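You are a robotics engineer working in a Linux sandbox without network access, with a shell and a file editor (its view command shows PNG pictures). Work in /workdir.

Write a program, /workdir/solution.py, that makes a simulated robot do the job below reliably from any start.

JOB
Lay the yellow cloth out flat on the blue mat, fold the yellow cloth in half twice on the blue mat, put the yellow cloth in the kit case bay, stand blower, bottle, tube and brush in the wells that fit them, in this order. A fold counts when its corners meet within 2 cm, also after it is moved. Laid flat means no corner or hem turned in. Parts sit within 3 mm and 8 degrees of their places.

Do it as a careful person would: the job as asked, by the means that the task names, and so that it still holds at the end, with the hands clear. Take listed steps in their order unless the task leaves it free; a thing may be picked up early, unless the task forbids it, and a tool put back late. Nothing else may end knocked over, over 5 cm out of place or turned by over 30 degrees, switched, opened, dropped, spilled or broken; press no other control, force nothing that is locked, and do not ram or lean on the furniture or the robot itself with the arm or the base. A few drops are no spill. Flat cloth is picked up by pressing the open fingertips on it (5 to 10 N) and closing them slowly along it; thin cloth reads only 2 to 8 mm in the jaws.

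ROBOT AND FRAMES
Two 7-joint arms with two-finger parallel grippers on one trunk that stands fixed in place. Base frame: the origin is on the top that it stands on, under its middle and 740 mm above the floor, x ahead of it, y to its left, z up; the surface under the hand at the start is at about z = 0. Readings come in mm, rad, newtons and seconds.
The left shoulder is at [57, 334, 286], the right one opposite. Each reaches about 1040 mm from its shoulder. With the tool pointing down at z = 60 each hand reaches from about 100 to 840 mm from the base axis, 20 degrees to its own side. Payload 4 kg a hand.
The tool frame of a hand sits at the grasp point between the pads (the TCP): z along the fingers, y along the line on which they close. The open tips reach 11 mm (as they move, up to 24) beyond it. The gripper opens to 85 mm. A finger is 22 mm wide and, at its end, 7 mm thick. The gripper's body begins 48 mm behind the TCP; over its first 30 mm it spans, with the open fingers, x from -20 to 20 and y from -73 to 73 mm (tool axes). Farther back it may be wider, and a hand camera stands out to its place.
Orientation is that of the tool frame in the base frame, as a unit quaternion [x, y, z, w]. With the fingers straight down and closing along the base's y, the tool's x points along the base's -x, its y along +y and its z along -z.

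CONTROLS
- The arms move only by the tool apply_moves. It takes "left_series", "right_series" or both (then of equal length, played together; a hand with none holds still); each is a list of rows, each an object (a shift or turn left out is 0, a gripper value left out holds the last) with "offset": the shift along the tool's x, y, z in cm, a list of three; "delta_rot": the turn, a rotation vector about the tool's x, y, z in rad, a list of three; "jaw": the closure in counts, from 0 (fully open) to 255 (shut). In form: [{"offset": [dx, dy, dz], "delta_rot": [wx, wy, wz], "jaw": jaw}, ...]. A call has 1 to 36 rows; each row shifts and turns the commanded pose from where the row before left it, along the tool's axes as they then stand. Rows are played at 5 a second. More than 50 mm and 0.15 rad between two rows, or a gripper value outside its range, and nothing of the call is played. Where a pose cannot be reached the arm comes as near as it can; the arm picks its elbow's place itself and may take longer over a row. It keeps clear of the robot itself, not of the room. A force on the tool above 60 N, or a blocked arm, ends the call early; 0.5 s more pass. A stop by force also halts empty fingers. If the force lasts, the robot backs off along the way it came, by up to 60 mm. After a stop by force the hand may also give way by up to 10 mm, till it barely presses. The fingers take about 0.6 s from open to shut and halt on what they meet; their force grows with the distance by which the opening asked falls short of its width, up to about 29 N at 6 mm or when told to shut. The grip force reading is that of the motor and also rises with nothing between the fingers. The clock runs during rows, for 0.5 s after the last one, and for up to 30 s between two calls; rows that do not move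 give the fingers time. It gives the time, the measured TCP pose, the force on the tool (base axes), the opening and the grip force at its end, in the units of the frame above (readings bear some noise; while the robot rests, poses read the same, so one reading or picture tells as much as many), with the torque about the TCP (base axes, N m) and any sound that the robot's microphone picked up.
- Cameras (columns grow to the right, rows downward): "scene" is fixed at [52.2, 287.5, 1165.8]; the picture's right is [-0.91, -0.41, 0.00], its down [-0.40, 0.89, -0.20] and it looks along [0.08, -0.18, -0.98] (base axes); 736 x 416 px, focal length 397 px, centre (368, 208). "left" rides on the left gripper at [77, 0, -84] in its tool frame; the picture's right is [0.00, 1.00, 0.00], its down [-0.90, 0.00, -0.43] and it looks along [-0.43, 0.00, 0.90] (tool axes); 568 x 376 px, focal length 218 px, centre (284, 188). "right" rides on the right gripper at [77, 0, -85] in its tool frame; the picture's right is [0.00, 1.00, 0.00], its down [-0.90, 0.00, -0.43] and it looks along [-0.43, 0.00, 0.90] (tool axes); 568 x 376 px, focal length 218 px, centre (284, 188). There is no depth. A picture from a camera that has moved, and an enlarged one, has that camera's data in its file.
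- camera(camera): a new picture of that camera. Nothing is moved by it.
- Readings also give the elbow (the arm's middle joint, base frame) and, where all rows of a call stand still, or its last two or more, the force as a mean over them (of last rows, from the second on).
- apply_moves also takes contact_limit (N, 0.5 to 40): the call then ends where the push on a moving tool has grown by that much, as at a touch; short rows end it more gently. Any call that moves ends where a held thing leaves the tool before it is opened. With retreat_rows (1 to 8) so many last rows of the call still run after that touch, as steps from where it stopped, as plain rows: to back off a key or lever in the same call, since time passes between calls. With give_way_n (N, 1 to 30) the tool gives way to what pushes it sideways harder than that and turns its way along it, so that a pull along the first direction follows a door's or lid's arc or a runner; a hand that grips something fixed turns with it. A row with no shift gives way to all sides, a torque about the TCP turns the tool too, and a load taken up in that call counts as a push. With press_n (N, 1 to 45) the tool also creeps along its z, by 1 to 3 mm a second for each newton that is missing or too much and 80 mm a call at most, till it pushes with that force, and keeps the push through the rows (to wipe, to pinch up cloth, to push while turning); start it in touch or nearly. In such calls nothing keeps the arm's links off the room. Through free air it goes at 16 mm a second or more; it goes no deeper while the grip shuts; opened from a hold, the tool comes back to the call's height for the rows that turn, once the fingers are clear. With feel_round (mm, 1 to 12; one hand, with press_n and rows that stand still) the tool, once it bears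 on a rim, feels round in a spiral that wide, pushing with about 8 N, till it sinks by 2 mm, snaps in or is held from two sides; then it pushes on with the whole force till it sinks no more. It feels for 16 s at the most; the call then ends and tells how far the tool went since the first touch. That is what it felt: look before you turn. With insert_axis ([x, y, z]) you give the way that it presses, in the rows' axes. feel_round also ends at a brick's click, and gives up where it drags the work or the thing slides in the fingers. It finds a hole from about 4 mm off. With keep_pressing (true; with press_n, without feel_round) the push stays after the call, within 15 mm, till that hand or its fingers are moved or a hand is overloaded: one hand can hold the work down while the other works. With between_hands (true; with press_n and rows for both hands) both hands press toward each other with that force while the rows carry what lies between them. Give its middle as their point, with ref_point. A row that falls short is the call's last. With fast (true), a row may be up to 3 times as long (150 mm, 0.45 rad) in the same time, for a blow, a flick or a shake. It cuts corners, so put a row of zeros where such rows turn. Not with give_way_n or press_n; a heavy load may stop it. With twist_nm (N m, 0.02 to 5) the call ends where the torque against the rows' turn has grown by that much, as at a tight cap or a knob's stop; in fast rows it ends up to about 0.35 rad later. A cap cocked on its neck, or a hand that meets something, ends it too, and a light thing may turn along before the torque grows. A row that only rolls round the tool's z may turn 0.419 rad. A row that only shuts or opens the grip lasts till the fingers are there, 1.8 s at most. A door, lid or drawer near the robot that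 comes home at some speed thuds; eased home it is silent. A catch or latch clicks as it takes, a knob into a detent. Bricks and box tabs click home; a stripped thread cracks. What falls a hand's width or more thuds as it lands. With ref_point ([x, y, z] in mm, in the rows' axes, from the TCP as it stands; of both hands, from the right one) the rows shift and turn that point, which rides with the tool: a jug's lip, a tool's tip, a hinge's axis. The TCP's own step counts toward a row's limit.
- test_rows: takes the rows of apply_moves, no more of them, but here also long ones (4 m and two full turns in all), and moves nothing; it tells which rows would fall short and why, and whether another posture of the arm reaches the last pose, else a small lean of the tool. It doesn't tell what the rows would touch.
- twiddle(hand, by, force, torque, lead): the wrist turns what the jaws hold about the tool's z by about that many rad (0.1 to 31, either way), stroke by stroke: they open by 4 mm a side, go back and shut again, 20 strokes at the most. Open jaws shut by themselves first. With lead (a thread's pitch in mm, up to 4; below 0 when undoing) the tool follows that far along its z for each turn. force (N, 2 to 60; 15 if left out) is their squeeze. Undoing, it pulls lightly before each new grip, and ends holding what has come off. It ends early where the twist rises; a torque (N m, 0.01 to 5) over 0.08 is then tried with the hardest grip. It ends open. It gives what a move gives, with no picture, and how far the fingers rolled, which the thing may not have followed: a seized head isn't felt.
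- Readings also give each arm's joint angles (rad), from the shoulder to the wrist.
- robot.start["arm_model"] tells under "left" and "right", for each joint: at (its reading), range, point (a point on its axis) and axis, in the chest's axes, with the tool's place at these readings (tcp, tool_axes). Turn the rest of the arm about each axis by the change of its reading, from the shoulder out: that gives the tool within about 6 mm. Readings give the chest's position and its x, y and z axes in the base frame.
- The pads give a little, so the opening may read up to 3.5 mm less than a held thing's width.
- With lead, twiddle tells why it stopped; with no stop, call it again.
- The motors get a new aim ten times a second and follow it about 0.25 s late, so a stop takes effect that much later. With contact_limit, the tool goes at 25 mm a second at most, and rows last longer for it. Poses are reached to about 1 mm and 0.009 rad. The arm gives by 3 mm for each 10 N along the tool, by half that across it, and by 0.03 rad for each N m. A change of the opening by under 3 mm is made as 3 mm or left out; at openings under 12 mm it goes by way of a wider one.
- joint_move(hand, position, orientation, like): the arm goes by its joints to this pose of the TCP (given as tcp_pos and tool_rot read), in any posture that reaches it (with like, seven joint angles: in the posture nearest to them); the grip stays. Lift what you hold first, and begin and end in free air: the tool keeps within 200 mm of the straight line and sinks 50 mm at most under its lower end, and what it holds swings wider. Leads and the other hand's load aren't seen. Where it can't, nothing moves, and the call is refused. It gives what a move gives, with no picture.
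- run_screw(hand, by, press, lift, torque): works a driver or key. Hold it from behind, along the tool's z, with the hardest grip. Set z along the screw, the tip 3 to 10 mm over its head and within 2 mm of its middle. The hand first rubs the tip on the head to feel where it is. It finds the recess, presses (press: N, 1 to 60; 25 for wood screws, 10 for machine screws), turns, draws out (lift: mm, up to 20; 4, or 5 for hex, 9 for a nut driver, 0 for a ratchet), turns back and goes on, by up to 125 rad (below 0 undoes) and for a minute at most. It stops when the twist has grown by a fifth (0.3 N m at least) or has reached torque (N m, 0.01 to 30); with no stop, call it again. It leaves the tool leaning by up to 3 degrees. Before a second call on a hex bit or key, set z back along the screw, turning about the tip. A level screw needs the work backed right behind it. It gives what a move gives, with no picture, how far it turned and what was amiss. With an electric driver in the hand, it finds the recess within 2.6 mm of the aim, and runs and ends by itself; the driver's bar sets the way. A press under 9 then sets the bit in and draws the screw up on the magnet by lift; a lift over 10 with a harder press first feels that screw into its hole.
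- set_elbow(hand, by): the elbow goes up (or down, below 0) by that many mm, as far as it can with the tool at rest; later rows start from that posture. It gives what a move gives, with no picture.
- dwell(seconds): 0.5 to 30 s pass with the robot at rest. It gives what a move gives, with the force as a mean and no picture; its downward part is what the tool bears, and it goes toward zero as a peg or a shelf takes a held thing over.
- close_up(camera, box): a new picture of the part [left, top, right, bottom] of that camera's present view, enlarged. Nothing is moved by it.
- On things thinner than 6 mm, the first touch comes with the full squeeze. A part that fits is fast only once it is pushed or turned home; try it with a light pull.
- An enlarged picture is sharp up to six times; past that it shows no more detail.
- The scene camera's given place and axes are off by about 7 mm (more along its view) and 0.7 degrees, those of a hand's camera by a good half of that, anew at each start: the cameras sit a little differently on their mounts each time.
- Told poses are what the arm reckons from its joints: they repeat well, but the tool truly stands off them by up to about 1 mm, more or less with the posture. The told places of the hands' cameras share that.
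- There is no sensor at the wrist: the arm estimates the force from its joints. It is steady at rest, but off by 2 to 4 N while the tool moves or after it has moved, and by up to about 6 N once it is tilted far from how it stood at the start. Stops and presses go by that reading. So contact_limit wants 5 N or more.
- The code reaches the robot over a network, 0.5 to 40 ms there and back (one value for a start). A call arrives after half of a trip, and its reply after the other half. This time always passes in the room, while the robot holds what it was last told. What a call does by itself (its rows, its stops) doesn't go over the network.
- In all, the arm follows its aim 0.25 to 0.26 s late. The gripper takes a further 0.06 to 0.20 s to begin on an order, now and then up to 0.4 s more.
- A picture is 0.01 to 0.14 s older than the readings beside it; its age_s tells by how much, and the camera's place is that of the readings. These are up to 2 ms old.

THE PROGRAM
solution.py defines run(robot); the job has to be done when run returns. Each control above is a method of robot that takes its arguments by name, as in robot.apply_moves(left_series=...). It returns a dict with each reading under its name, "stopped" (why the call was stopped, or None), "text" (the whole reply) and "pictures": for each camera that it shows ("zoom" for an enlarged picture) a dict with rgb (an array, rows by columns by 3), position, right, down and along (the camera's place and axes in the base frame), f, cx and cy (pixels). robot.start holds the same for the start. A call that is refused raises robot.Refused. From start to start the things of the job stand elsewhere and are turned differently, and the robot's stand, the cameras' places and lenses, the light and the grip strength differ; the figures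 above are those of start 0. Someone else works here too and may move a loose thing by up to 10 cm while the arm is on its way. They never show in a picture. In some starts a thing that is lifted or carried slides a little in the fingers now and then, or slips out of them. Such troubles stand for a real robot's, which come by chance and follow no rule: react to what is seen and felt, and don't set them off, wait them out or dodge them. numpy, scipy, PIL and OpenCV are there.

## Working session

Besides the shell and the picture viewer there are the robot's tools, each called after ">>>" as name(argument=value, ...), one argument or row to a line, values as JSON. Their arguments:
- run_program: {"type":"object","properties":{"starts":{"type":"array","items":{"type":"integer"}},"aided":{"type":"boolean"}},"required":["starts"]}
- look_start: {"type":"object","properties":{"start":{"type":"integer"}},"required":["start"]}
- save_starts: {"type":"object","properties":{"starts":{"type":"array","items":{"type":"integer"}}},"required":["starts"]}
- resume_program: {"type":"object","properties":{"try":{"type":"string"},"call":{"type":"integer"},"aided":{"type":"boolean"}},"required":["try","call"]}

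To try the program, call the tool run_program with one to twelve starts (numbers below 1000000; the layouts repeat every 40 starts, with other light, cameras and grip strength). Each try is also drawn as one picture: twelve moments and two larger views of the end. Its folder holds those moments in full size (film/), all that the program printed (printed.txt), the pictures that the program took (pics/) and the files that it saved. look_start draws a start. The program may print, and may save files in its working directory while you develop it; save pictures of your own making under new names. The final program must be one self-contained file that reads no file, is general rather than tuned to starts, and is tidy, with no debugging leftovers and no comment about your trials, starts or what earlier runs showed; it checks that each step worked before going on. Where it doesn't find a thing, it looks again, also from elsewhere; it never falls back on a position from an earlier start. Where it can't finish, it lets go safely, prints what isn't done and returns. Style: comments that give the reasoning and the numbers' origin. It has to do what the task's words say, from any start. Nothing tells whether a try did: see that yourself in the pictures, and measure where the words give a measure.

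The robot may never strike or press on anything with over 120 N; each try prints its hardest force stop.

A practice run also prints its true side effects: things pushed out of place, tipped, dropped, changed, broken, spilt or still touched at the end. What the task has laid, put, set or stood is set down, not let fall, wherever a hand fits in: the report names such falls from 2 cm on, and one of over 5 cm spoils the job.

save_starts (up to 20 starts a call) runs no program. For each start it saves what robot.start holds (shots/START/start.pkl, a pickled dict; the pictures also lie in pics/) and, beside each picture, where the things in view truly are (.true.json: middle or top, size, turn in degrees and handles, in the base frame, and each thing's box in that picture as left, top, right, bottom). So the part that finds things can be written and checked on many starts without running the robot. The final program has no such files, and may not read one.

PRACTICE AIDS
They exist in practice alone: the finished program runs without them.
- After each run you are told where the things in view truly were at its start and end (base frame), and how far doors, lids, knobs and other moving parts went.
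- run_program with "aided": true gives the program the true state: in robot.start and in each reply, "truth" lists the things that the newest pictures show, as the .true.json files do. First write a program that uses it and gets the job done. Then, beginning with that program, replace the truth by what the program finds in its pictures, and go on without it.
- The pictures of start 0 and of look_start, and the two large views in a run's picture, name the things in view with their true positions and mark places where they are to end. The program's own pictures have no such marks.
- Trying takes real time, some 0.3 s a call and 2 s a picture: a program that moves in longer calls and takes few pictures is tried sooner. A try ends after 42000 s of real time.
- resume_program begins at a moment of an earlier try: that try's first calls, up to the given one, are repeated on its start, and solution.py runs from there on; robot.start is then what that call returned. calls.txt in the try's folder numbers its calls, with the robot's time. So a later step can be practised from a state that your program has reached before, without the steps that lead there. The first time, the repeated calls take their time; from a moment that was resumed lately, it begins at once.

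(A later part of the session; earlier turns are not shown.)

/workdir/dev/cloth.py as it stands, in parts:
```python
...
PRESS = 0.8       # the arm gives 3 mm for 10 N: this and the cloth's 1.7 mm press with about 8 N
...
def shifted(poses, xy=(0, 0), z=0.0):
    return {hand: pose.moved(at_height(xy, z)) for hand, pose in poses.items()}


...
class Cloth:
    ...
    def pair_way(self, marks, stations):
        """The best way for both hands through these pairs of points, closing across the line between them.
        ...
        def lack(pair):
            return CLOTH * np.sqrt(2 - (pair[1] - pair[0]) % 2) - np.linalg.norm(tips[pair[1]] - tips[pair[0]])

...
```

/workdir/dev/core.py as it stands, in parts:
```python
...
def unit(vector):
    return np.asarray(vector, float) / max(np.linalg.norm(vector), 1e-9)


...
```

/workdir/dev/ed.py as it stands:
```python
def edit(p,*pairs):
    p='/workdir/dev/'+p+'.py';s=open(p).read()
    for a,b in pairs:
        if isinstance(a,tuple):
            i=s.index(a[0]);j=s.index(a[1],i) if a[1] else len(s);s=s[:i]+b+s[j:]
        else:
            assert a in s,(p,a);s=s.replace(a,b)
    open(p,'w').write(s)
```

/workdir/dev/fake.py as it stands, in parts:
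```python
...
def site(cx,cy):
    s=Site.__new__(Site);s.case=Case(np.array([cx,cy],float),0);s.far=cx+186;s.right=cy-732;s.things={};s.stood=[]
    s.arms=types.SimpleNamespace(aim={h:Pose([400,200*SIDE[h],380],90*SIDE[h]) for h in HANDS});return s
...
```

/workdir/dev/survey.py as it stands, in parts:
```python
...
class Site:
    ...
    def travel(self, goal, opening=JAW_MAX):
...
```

```bash
cd /workdir/dev; python3 - <<'E'
from ed import edit
edit('cloth',(("            ends = [marks[index] for index in pair]\n","                self.site.travel(shifted(start, z=70), 0)"),'''            ends = [marks[index] for index in pair]
            points = np.array([mark.point for mark in ends])
            pull = (min(lack(pair), 35) + 9) / 2 * unit(points[0] - points[1])
            way = lack(pair) > 2 and self.pair_way(ends, [points, points + [pull, -pull]])
            if way:
                start, end = (shifted(poses, z=-PRESS) for poses in way.poses)
'''))
E
python3 t24.py 0; cd ..; ./mk core vision survey outline hang cloth parts spy lib3 fold
```

```text
  sm 15 bad 0 gap 38 99 None ez 4 |  sm 14 bad 0 gap 30 59 [ 225. -179.   95.] ez 0 |  sm 18 bad 0 gap 32 -121 [168.  80. 190.] ez 0 |  F1 17 bad 0 gap 22 38 [260. -58. 215.] ez 8 |  T2 33 bad 0 gap 29 46 [497. -66.  49.] ez 4 |  stow 35 bad 0 gap 13 47 [541. -67.  73.] ez 4 |
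  sm 15 bad 0 gap 38 99 None ez 4 |  sm 14 bad 0 gap 30 59 [225. -83.  93.] ez 0 |  sm 14 bad 0 gap 32 12 [230. 180. 190.] ez 0 |  F1 17 bad 0 gap 53 34 [260. -30. 215.] ez 8 |  T2 33 bad 0 gap 29 46 [497. -66.  49.] ez 4 |   BAD ['right'] [445. 290.  42.] -270 [ 10. -11.] [  52.   74.    0.   28.  -16.   76. -138.]
  stow 36 bad 1 gap 13 32 [280. 293. 219.] ez 8 |
  sm 15 bad 0 gap 38 84 [ 271. -183.  190.] ez 0 |  sm 13 bad 0 gap 24 30 [ 176. -181.   25.] ez 4 |  sm 14 bad 0 gap 29 24 [ 436. -190.  190.] ez 0 |  F1 17 bad 0 gap 15 53 [210. -58. 215.] ez 0 |  T2 33 bad 0 gap 29 46 [447. -66.  49.] ez 0 |  stow 35 bad 0 gap 13 47 [491. -67.  73.] ez 0 |
  sm 15 bad 0 gap 38 92 [334. -88. 190.] ez 4 |  sm 13 bad 0 gap 24 31 [175. -83.  93.] ez 0 |  sm 14 bad 0 gap 32 22 [202. 142. 209.] ez 4 |  F1 18 bad 0 gap 23 49 [210. -30. 215.] ez 0 |  T2 33 bad 0 gap 29 46 [447. -66.  49.] ez 0 |  stow 36 bad 0 gap 13 25 [230. 293. 219.] ez 4 |
```

>>> run_program(
  starts=[20,60,100,140,0,40,80,66,16,17,23,15],
  aided=true,
)

```text
start 20: the program ran to its end; ended at 437 s after 298 calls; force stops 0; side effects: none; picture: runs/060_start20/film.png
truly, at the start (base frame, mm): yellow cloth middle [283.0, 7.0, 20.0], its own corners [[276.0, -119.0, 11.0], [251.0, -23.0, 7.0], [356.0, 127.0, 3.0], [249.0, -24.0, 64.0]], 21% lying open; blue mat top [235.0, 60.0, 0.0], turned 90.0 degrees; kit case bay top [377.0, 360.0, 4.0], turned 90.0 degrees; air blower middle [337.0, -204.0, 58.0], turned 3.0 degrees; lens fluid bottle middle [212.0, -262.0, 40.0], turned -123.0 degrees; swab tube middle [339.0, -299.0, 40.0], turned -65.0 degrees; lens brush middle [266.0, -268.0, 37.0], turned 57.0 degrees; kit case middle [345.0, 360.0, 14.0], turned 90.0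 degrees
truly, at the end (base frame, mm): yellow cloth middle [383.0, 354.0, 9.0], its own corners [[452.0, 285.0, 25.0], [454.0, 284.0, 22.0], [453.0, 289.0, 13.0], [447.0, 287.0, 5.0]], 25% lying open; blue mat top [235.0, 60.0, 0.0], turned 90.0 degrees; kit case bay top [377.0, 360.0, 4.0], turned 90.0 degrees; air blower middle [416.0, -275.0, 58.0], turned 3.0 degrees; lens fluid bottle middle [212.0, -262.0, 40.0], turned -123.0 degrees; swab tube middle [339.0, -299.0, 40.0], turned -65.0 degrees; lens brush middle [266.0, -268.0, 37.0], turned 57.0 degrees; kit case middle [345.0, 360.0, 14.0], turned 90.0 degrees
truly, parts that move: brown shipping box lid flap turns from 90 (shut) to 0 (open) degrees: 0 at the start, 0 to 0 on the way, 0 at the end; brown shipping box lid turns from 90 (shut) to 0 (open) degrees: 0 at the start, 0 to 0 on the way, 0 at the end; brown shipping box right lid wing turns from 90 (shut) to 0 (open) degrees: 0 at the start, 0 to 0 on the way, 0 at the end; brown shipping box left lid wing turns from 90 (shut) to 0 (open) degrees: 0 at the start, 0 to 0 on the way, 0 at the end; brown shipping box left back ear turns from 90 (shut) to 0 (open) degrees: 0 at the start, 0 to 0 on the way, 0 at the end; brown shipping box back wall turns from 90 (shut) to 0 (open) degrees: -0 at the start, -0 to -0 on the way, -0 at the end
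ok 436s stages 000011234 troubles 2

start 60: the program ran to its end; ended at 480 s after 279 calls; force stops 0; side effects: none; picture: runs/060_start60/film.png
truly, at the start (base frame, mm): yellow cloth middle [283.0, 7.0, 20.0], its own corners [[276.0, -119.0, 11.0], [251.0, -23.0, 7.0], [356.0, 127.0, 3.0], [249.0, -24.0, 64.0]], 21% lying open; blue mat top [235.0, 60.0, 0.0], turned 90.0 degrees; kit case bay top [377.0, 360.0, 4.0], turned 90.0 degrees; air blower middle [337.0, -204.0, 58.0], turned 3.0 degrees; lens fluid bottle middle [212.0, -262.0, 40.0], turned -123.0 degrees; swab tube middle [339.0, -299.0, 40.0], turned -65.0 degrees; lens brush middle [266.0, -268.0, 37.0], turned 57.0 degrees; kit case middle [345.0, 360.0, 14.0], turned 90.0 degrees
truly, at the end (base frame, mm): yellow cloth middle [281.0, 20.0, 5.0], its own corners [[456.0, 72.0, 1.0], [279.0, -169.0, 1.0], [353.0, -30.0, 7.0], [242.0, 196.0, 1.0]], 57% lying open; blue mat top [235.0, 60.0, 0.0], turned 90.0 degrees; kit case bay top [377.0, 360.0, 4.0], turned 90.0 degrees; air blower middle [417.0, -278.0, 58.0], turned 3.0 degrees; lens fluid bottle middle [212.0, -262.0, 40.0], turned -123.0 degrees; swab tube middle [339.0, -299.0, 40.0], turned -65.0 degrees; lens brush middle [266.0, -268.0, 37.0], turned 57.0 degrees; kit case middle [345.0, 360.0, 14.0], turned 90.0 degrees
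truly, parts that move: brown shipping box lid flap turns from 90 (shut) to 0 (open) degrees: 0 at the start, 0 to 0 on the way, 0 at the end; brown shipping box lid turns from 90 (shut) to 0 (open) degrees: 0 at the start, 0 to 0 on the way, 0 at the end; brown shipping box right lid wing turns from 90 (shut) to 0 (open) degrees: 0 at the start, 0 to 0 on the way, 0 at the end; brown shipping box left lid wing turns from 90 (shut) to 0 (open) degrees: 0 at the start, 0 to 0 on the way, 0 at the end
stop 480s stages 000000 troubles 0

start 100: the program ran to its end; ended at 441 s after 309 calls; force stops 0; side effects: none; picture: runs/060_start100/film.png
truly, at the start (base frame, mm): yellow cloth middle [283.0, 7.0, 20.0], its own corners [[276.0, -119.0, 11.0], [251.0, -23.0, 7.0], [356.0, 127.0, 3.0], [249.0, -24.0, 64.0]], 21% lying open; blue mat top [235.0, 60.0, 0.0], turned 90.0 degrees; kit case bay top [377.0, 360.0, 4.0], turned 90.0 degrees; air blower middle [337.0, -204.0, 58.0], turned 3.0 degrees; lens fluid bottle middle [212.0, -262.0, 40.0], turned -123.0 degrees; swab tube middle [339.0, -299.0, 40.0], turned -65.0 degrees; lens brush middle [266.0, -268.0, 37.0], turned 57.0 degrees; kit case middle [345.0, 360.0, 14.0], turned 90.0 degrees
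truly, at the end (base frame, mm): yellow cloth middle [390.0, 361.0, 8.0], its own corners [[458.0, 287.0, 10.0], [454.0, 286.0, 13.0], [462.0, 292.0, 9.0], [463.0, 290.0, 19.0]], 25% lying open; blue mat top [235.0, 60.0, 0.0], turned 90.0 degrees; kit case bay top [377.0, 360.0, 4.0], turned 90.0 degrees; lens fluid bottle middle [212.0, -262.0, 40.0], turned -123.0 degrees; swab tube middle [339.0, -299.0, 40.0], turned -65.0 degrees; lens brush middle [266.0, -268.0, 37.0], turned 57.0 degrees; kit case middle [345.0, 360.0, 14.0], turned 90.0 degrees
truly, parts that move: brown shipping box lid flap turns from 90 (shut) to 0 (open) degrees: 0 at the start, 0 to 0 on the way, 0 at the end; brown shipping box lid turns from 90 (shut) to 0 (open) degrees: 0 at the start, 0 to 0 on the way, 0 at the end; brown shipping box right lid wing turns from 90 (shut) to 0 (open) degrees: 0 at the start, 0 to 0 on the way, 0 at the end; brown shipping box left lid wing turns from 90 (shut) to 0 (open) degrees: 0 at the start, 0 to 0 on the way, 0 at the end
ok 441s stages 0000111234 troubles 0

start 140: the program ran to its end; ended at 358 s after 254 calls; force stops 0; side effects: none; picture: runs/060_start140/film.png
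truly, at the start (base frame, mm): yellow cloth middle [283.0, 7.0, 20.0], its own corners [[276.0, -119.0, 11.0], [251.0, -23.0, 7.0], [356.0, 127.0, 3.0], [249.0, -24.0, 64.0]], 21% lying open; blue mat top [235.0, 60.0, 0.0], turned 90.0 degrees; kit case bay top [377.0, 360.0, 4.0], turned 90.0 degrees; air blower middle [337.0, -204.0, 58.0], turned 3.0 degrees; lens fluid bottle middle [212.0, -262.0, 40.0], turned -123.0 degrees; swab tube middle [339.0, -299.0, 40.0], turned -65.0 degrees; lens brush middle [266.0, -268.0, 37.0], turned 57.0 degrees; kit case middle [345.0, 360.0, 14.0], turned 90.0 degrees
truly, at the end (base frame, mm): yellow cloth middle [382.0, 362.0, 8.0], its own corners [[449.0, 282.0, 7.0], [450.0, 282.0, 9.0], [447.0, 278.0, 9.0], [448.0, 280.0, 6.0]], 25% lying open; blue mat top [235.0, 60.0, 0.0], turned 90.0 degrees; kit case bay top [377.0, 360.0, 4.0], turned 90.0 degrees; air blower middle [416.0, -275.0, 58.0], turned 3.0 degrees; lens fluid bottle middle [212.0, -262.0, 40.0], turned -123.0 degrees; swab tube middle [339.0, -299.0, 40.0], turned -65.0 degrees; lens brush middle [266.0, -268.0, 37.0], turned 57.0 degrees; kit case middle [345.0, 360.0, 14.0], turned 90.0 degrees
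truly, parts that move: brown shipping box lid flap turns from 90 (shut) to 0 (open) degrees: 0 at the start, 0 to 0 on the way, 0 at the end; brown shipping box lid turns from 90 (shut) to 0 (open) degrees: 0 at the start, 0 to 0 on the way, 0 at the end; brown shipping box right lid wing turns from 90 (shut) to 0 (open) degrees: 0 at the start, 0 to 0 on the way, 0 at the end; brown shipping box left lid wing turns from 90 (shut) to 0 (open) degrees: 0 at the start, 0 to 0 on the way, 0 at the end; brown shipping box left back ear turns from 90 (shut) to 0 (open) degrees: 0 at the start, 0 to 0 on the way, 0 at the end
ok 358s stages 0011234 troubles 0

start 0: the program ran to its end; ended at 562 s after 398 calls; force stops 0; side effects: none; picture: runs/060_start0/film.png
truly, at the start (base frame, mm): yellow cloth middle [319.0, 46.0, 21.0], its own corners [[385.0, -47.0, 1.0], [312.0, 16.0, 10.0], [334.0, 154.0, 1.0], [312.0, -10.0, 38.0]], 19% lying open; blue mat top [235.0, 60.0, 0.0], turned 90.0 degrees; kit case bay top [377.0, 360.0, 4.0], turned 90.0 degrees; air blower middle [400.0, -134.0, 58.0], turned 28.0 degrees; lens fluid bottle middle [97.0, -131.0, 40.0], turned -44.0 degrees; swab tube middle [237.0, -161.0, 40.0], turned 1.0 degrees; lens brush middle [224.0, -102.0, 37.0], turned 115.0 degrees; kit case middle [345.0, 360.0, 14.0], turned 90.0 degrees
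truly, at the end (base frame, mm): yellow cloth middle [334.0, 37.0, 20.0], its own corners [[352.0, 3.0, 1.0], [353.0, 15.0, 3.0], [233.0, 73.0, 3.0], [217.0, 6.0, 1.0]], 21% lying open; blue mat top [235.0, 60.0, 0.0], turned 90.0 degrees; kit case bay top [377.0, 360.0, 4.0], turned 90.0 degrees; air blower middle [400.0, -278.0, 58.0], turned 27.0 degrees; lens fluid bottle middle [479.0, -278.0, 40.0], turned -104.0 degrees; swab tube middle [303.0, -278.0, 40.0], turned 1.0 degrees; lens brush middle [334.0, -326.0, 37.0], turned 115.0 degrees; kit case middle [345.0, 360.0, 14.0], turned 90.0 degrees
truly, parts that move: brown shipping box lid flap turns from 90 (shut) to 0 (open) degrees: 0 at the start, 0 to 0 on the way, 0 at the end; brown shipping box lid turns from 90 (shut) to 0 (open) degrees: 0 at the start, 0 to 0 on the way, 0 at the end; brown shipping box right lid wing turns from 90 (shut) to 0 (open) degrees: 0 at the start, 0 to 0 on the way, 0 at the end; brown shipping box left lid wing turns from 90 (shut) to 0 (open) degrees: 0 at the start, 0 to 0 on the way, 0 at the end
stop 562s stages 0000011122220 troubles 4

start 40: the program ran to its end; ended at 382 s after 271 calls; force stops 0; side effects: none; picture: runs/060_start40/film.png
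truly, at the start (base frame, mm): yellow cloth middle [319.0, 46.0, 21.0], its own corners [[385.0, -47.0, 1.0], [312.0, 16.0, 10.0], [334.0, 154.0, 1.0], [312.0, -10.0, 38.0]], 19% lying open; blue mat top [235.0, 60.0, 0.0], turned 90.0 degrees; kit case bay top [377.0, 360.0, 4.0], turned 90.0 degrees; air blower middle [400.0, -134.0, 58.0], turned 28.0 degrees; lens fluid bottle middle [97.0, -131.0, 40.0], turned -44.0 degrees; swab tube middle [237.0, -161.0, 40.0], turned 1.0 degrees; lens brush middle [224.0, -102.0, 37.0], turned 115.0 degrees; kit case middle [345.0, 360.0, 14.0], turned 90.0 degrees
truly, at the end (base frame, mm): yellow cloth middle [369.0, 10.0, 12.0], its own corners [[380.0, 38.0, 1.0], [436.0, -37.0, 1.0], [454.0, 88.0, 1.0], [239.0, 51.0, 8.0]], 27% lying open; blue mat top [235.0, 60.0, 0.0], turned 90.0 degrees; kit case bay top [377.0, 360.0, 4.0], turned 90.0 degrees; air blower middle [399.0, -276.0, 58.0], turned 27.0 degrees; lens fluid bottle middle [480.0, -260.0, 40.0], turned -72.0 degrees; swab tube middle [304.0, -277.0, 40.0], turned 1.0 degrees; lens brush middle [336.0, -325.0, 37.0], turned 122.0 degrees; kit case middle [345.0, 360.0, 14.0], turned 90.0 degrees
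truly, parts that move: brown shipping box lid flap turns from 90 (shut) to 0 (open) degrees: 0 at the start, 0 to 0 on the way, 0 at the end; brown shipping box lid turns from 90 (shut) to 0 (open) degrees: 0 at the start, 0 to 0 on the way, 0 at the end; brown shipping box right lid wing turns from 90 (shut) to 0 (open) degrees: 0 at the start, 0 to 0 on the way, 0 at the end; brown shipping box left lid wing turns from 90 (shut) to 0 (open) degrees: 0 at the start, 0 to 0 on the way, 0 at the end
stop 382s stages 00000 troubles 4

start 80: the program ran to its end; ended at 414 s after 304 calls; force stops 0; side effects: none; picture: runs/060_start80/film.png
truly, at the start (base frame, mm): yellow cloth middle [319.0, 46.0, 21.0], its own corners [[385.0, -47.0, 1.0], [312.0, 16.0, 10.0], [334.0, 154.0, 1.0], [312.0, -10.0, 38.0]], 19% lying open; blue mat top [235.0, 60.0, 0.0], turned 90.0 degrees; kit case bay top [377.0, 360.0, 4.0], turned 90.0 degrees; air blower middle [400.0, -134.0, 58.0], turned 28.0 degrees; lens fluid bottle middle [97.0, -131.0, 40.0], turned -44.0 degrees; swab tube middle [237.0, -161.0, 40.0], turned 1.0 degrees; lens brush middle [224.0, -102.0, 37.0], turned 115.0 degrees; kit case middle [345.0, 360.0, 14.0], turned 90.0 degrees
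truly, at the end (base frame, mm): yellow cloth middle [382.0, 355.0, 7.0], its own corners [[461.0, 287.0, 5.0], [470.0, 295.0, 5.0], [462.0, 287.0, 12.0], [463.0, 293.0, 13.0]], 26% lying open; blue mat top [235.0, 60.0, 0.0], turned 90.0 degrees; kit case bay top [377.0, 360.0, 4.0], turned 90.0 degrees; air blower middle [400.0, -275.0, 58.0], turned 27.0 degrees; lens fluid bottle middle [480.0, -259.0, 40.0], turned -74.0 degrees; swab tube middle [304.0, -275.0, 40.0], turned 1.0 degrees; lens brush middle [336.0, -325.0, 37.0], turned 115.0 degrees; kit case middle [345.0, 360.0, 14.0], turned 90.0 degrees
truly, parts that move: brown shipping box lid flap turns from 90 (shut) to 0 (open) degrees: 0 at the start, 0 to 0 on the way, 0 at the end; brown shipping box lid turns from 90 (shut) to 0 (open) degrees: 0 at the start, 0 to 0 on the way, 0 at the end; brown shipping box right lid wing turns from 90 (shut) to 0 (open) degrees: 0 at the start, 0 to 0 on the way, 0 at the end; brown shipping box left lid wing turns from 90 (shut) to 0 (open) degrees: 0 at the start, 0 to 0 on the way, 0 at the end; brown shipping box left back ear turns from 90 (shut) to 0 (open) degrees: 0 at the start, 0 to 0 on the way, 0 at the end; brown shipping box back wall turns from 90 (shut) to 0 (open) degrees: -0 at the start, -0 to -0 on the way, -0 at the end
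ok 414s stages 00111234 troubles 0

start 66: the program ran to its end; ended at 457 s after 329 calls; force stops 0; side effects: none; picture: runs/060_start66/film.png
truly, at the start (base frame, mm): yellow cloth middle [216.0, 67.0, 19.0], its own corners [[256.0, -53.0, 2.0], [205.0, 16.0, 10.0], [239.0, 218.0, 1.0], [156.0, 17.0, 1.0]], 26% lying open; kit case bay top [377.0, 360.0, 4.0], turned 90.0 degrees; air blower middle [145.0, -74.0, 58.0], turned 93.0 degrees; lens fluid bottle middle [437.0, -289.0, 40.0], turned -2.0 degrees; swab tube middle [402.0, -96.0, 40.0], turned 62.0 degrees; lens brush middle [404.0, -241.0, 37.0], turned 123.0 degrees; kit case middle [345.0, 360.0, 14.0], turned 90.0 degrees
truly, at the end (base frame, mm): yellow cloth middle [312.0, 36.0, 12.0], its own corners [[386.0, 24.0, 1.0], [302.0, 24.0, 31.0], [283.0, 12.0, 15.0], [381.0, 7.0, 2.0]], 30% lying open; blue mat top [235.0, 60.0, 0.0], turned 90.0 degrees; kit case bay top [377.0, 360.0, 4.0], turned 90.0 degrees; air blower middle [256.0, -277.0, 58.0], turned 153.0 degrees; lens fluid bottle middle [437.0, -289.0, 40.0], turned -2.0 degrees; swab tube middle [336.0, -275.0, 40.0], turned 62.0 degrees; lens brush middle [404.0, -241.0, 37.0], turned 123.0 degrees; kit case middle [345.0, 360.0, 14.0], turned 90.0 degrees
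truly, parts that move: brown shipping box lid flap turns from 90 (shut) to 0 (open) degrees: 0 at the start, 0 to 0 on the way, 0 at the end; brown shipping box lid turns from 90 (shut) to 0 (open) degrees: 0 at the start, 0 to 0 on the way, 0 at the end; brown shipping box right lid wing turns from 90 (shut) to 0 (open) degrees: 0 at the start, 0 to 0 on the way, 0 at the end; brown shipping box left lid wing turns from 90 (shut) to 0 (open) degrees: 0 at the start, 0 to 0 on the way, 0 at the end
stop 457s stages 0011120 troubles 4

start 16: the program ran to its end; ended at 415 s after 276 calls; force stops 0; side effects: none; picture: runs/060_start16/film.png
truly, at the start (base frame, mm): yellow cloth middle [251.0, -16.0, 21.0], its own corners [[243.0, -154.0, 3.0], [222.0, -57.0, 10.0], [270.0, 33.0, 6.0], [230.0, -71.0, 47.0]], 19% lying open; blue mat top [235.0, 60.0, 0.0], turned 90.0 degrees; kit case bay top [377.0, 360.0, 4.0], turned 90.0 degrees; air blower middle [405.0, -76.0, 58.0], turned -61.0 degrees; lens fluid bottle middle [302.0, -304.0, 40.0], turned 122.0 degrees; swab tube middle [462.0, -177.0, 40.0], turned 152.0 degrees; lens brush middle [226.0, -180.0, 37.0], turned 61.0 degrees; kit case middle [345.0, 360.0, 14.0], turned 90.0 degrees
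truly, at the end (base frame, mm): yellow cloth middle [368.0, 346.0, 11.0], its own corners [[412.0, 285.0, 5.0], [336.0, 244.0, 35.0], [454.0, 283.0, 12.0], [452.0, 286.0, 11.0]], 30% lying open; blue mat top [235.0, 60.0, 0.0], turned 90.0 degrees; kit case bay top [377.0, 360.0, 4.0], turned 90.0 degrees; air blower middle [399.0, -276.0, 58.0], turned -61.0 degrees; lens fluid bottle middle [302.0, -304.0, 40.0], turned 122.0 degrees; swab tube middle [448.0, -324.0, 40.0], turned 152.0 degrees; lens brush middle [479.0, -276.0, 37.0], turned 68.0 degrees; kit case middle [345.0, 360.0, 14.0], turned 90.0 degrees
truly, parts that move: brown shipping box lid flap turns from 90 (shut) to 0 (open) degrees: 0 at the start, 0 to 0 on the way, 0 at the end; brown shipping box lid turns from 90 (shut) to 0 (open) degrees: 0 at the start, 0 to 0 on the way, 0 at the end; brown shipping box right lid wing turns from 90 (shut) to 0 (open) degrees: 0 at the start, 0 to 0 on the way, 0 at the end; brown shipping box left lid wing turns from 90 (shut) to 0 (open) degrees: 0 at the start, 0 to 0 on the way, 0 at the end; brown shipping box left back ear turns from 90 (shut) to 0 (open) degrees: 0 at the start, 0 to 0 on the way, 0 at the end; brown shipping box back wall turns from 90 (shut) to 0 (open) degrees: -0 at the start, -0 to -0 on the way, -0 at the end
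stop 415s stages 0011230 troubles 0

start 17: the program ran to its end; ended at 426 s after 319 calls; force stops 0; side effects: none; picture: runs/060_start17/film.png
truly, at the start (base frame, mm): yellow cloth middle [261.0, 60.0, 16.0], its own corners [[258.0, -71.0, 1.0], [232.0, 14.0, 1.0], [305.0, 204.0, 1.0], [233.0, 49.0, 35.0]], 22% lying open; blue mat top [235.0, 60.0, 0.0], turned 90.0 degrees; kit case bay top [377.0, 360.0, 4.0], turned 90.0 degrees; air blower middle [470.0, -317.0, 58.0], turned -32.0 degrees; lens fluid bottle middle [387.0, -142.0, 40.0], turned -68.0 degrees; swab tube middle [456.0, -153.0, 40.0], turned -164.0 degrees; lens brush middle [312.0, -110.0, 37.0], turned 101.0 degrees; kit case middle [345.0, 360.0, 14.0], turned 90.0 degrees
truly, at the end (base frame, mm): yellow cloth middle [383.0, 354.0, 11.0], its own corners [[433.0, 284.0, 12.0], [439.0, 291.0, 5.0], [454.0, 294.0, 14.0], [451.0, 290.0, 28.0]], 23% lying open; blue mat top [235.0, 60.0, 0.0], turned 90.0 degrees; kit case bay top [377.0, 360.0, 4.0], turned 90.0 degrees; air blower middle [470.0, -317.0, 58.0], turned -32.0 degrees; lens fluid bottle middle [321.0, -279.0, 40.0], turned -68.0 degrees; swab tube middle [400.0, -277.0, 40.0], turned -164.0 degrees; lens brush middle [368.0, -324.0, 37.0], turned 101.0 degrees; kit case middle [345.0, 360.0, 14.0], turned 90.0 degrees
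truly, parts that move: brown shipping box lid flap turns from 90 (shut) to 0 (open) degrees: 0 at the start, 0 to 0 on the way, 0 at the end; brown shipping box lid turns from 90 (shut) to 0 (open) degrees: 0 at the start, 0 to 0 on the way, 0 at the end; brown shipping box right lid wing turns from 90 (shut) to 0 (open) degrees: 0 at the start, 0 to 0 on the way, 0 at the end; brown shipping box left lid wing turns from 90 (shut) to 0 (open) degrees: 0 at the start, 0 to 0 on the way, 0 at the end; brown shipping box left back ear turns from 90 (shut) to 0 (open) degrees: 0 at the start, 0 to 0 on the way, 0 at the end; brown shipping box back wall turns from 90 (shut) to 0 (open) degrees: -0 at the start, -0 to -0 on the way, -0 at the end
stop 426s stages 0000111230 troubles 0

start 23: the program ran to its end; ended at 437 s after 304 calls; force stops 0; side effects: none; picture: runs/060_start23/film.png
truly, at the start (base frame, mm): yellow cloth middle [217.0, 57.0, 21.0], its own corners [[218.0, -89.0, 1.0], [191.0, 26.0, 3.0], [254.0, 118.0, 15.0], [225.0, 1.0, 54.0]], 21% lying open; blue mat top [235.0, 60.0, 0.0], turned 90.0 degrees; kit case bay top [377.0, 360.0, 4.0], turned 90.0 degrees; air blower middle [329.0, -312.0, 58.0], turned -164.0 degrees; lens fluid bottle middle [451.0, -257.0, 40.0], turned -70.0 degrees; swab tube middle [206.0, -109.0, 40.0], turned 105.0 degrees; lens brush middle [369.0, -95.0, 37.0], turned 95.0 degrees; kit case middle [345.0, 360.0, 14.0], turned 90.0 degrees
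truly, at the end (base frame, mm): yellow cloth middle [375.0, 357.0, 11.0], its own corners [[448.0, 283.0, 13.0], [447.0, 285.0, 9.0], [440.0, 281.0, 7.0], [447.0, 285.0, 15.0]], 23% lying open; blue mat top [235.0, 60.0, 0.0], turned 90.0 degrees; kit case bay top [377.0, 360.0, 4.0], turned 90.0 degrees; air blower middle [329.0, -312.0, 58.0], turned -164.0 degrees; lens fluid bottle middle [451.0, -257.0, 40.0], turned -70.0 degrees; swab tube middle [257.0, -277.0, 40.0], turned 105.0 degrees; lens brush middle [384.0, -261.0, 37.0], turned 159.0 degrees; kit case middle [345.0, 360.0, 14.0], turned 90.0 degrees
truly, parts that move: brown shipping box lid flap turns from 90 (shut) to 0 (open) degrees: 0 at the start, 0 to 0 on the way, 0 at the end; brown shipping box lid turns from 90 (shut) to 0 (open) degrees: 0 at the start, 0 to 0 on the way, 0 at the end; brown shipping box right lid wing turns from 90 (shut) to 0 (open) degrees: 0 at the start, 0 to 0 on the way, 0 at the end; brown shipping box left lid wing turns from 90 (shut) to 0 (open) degrees: 0 at the start, 0 to 0 on the way, 0 at the end; brown shipping box left back ear turns from 90 (shut) to 0 (open) degrees: 0 at the start, 0 to 0 on the way, 0 at the end; brown shipping box back wall turns from 90 (shut) to 0 (open) degrees: -0 at the start, -0 to -0 on the way, -0 at the end
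stop 436s stages 000011230 troubles 0

start 15: the program ran to its end; ended at 399 s after 248 calls; force stops 0; side effects: none; picture: runs/060_start15/film.png
truly, at the start (base frame, mm): yellow cloth middle [261.0, 12.0, 18.0], its own corners [[320.0, -97.0, 1.0], [251.0, -15.0, 4.0], [283.0, 103.0, 1.0], [332.0, 10.0, 26.0]], 21% lying open; blue mat top [235.0, 10.0, 0.0], turned 90.0 degrees; kit case bay top [377.0, 310.0, 4.0], turned 90.0 degrees; air blower middle [366.0, -163.0, 58.0], turned -156.0 degrees; lens fluid bottle middle [155.0, -372.0, 40.0], turned -91.0 degrees; swab tube middle [341.0, -233.0, 40.0], turned -153.0 degrees; lens brush middle [176.0, -283.0, 37.0], turned 96.0 degrees; kit case middle [345.0, 310.0, 14.0], turned 90.0 degrees
truly, at the end (base frame, mm): yellow cloth middle [242.0, -77.0, 8.0], its own corners [[380.0, -230.0, 21.0], [189.0, -136.0, 1.0], [225.0, 109.0, 25.0], [181.0, -159.0, 22.0]], 37% lying open; blue mat top [235.0, 10.0, 0.0], turned 90.0 degrees; kit case bay top [377.0, 310.0, 4.0], turned 90.0 degrees; air blower middle [384.0, -329.0, 58.0], turned -156.0 degrees; lens fluid bottle middle [155.0, -372.0, 40.0], turned -91.0 degrees; swab tube middle [480.0, -327.0, 40.0], turned -153.0 degrees; lens brush middle [288.0, -329.0, 37.0], turned 126.0 degrees
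truly, parts that move: brown shipping box lid flap turns from 90 (shut) to 0 (open) degrees: 0 at the start, 0 to 0 on the way, 0 at the end; brown shipping box lid turns from 90 (shut) to 0 (open) degrees: 0 at the start, 0 to 0 on the way, 0 at the end; brown shipping box right lid wing turns from 90 (shut) to 0 (open) degrees: 0 at the start, 0 to 0 on the way, 0 at the end; brown shipping box left lid wing turns from 90 (shut) to 0 (open) degrees: 0 at the start, 0 to 0 on the way, 0 at the end
stop 399s stages 0000 troubles 1
```

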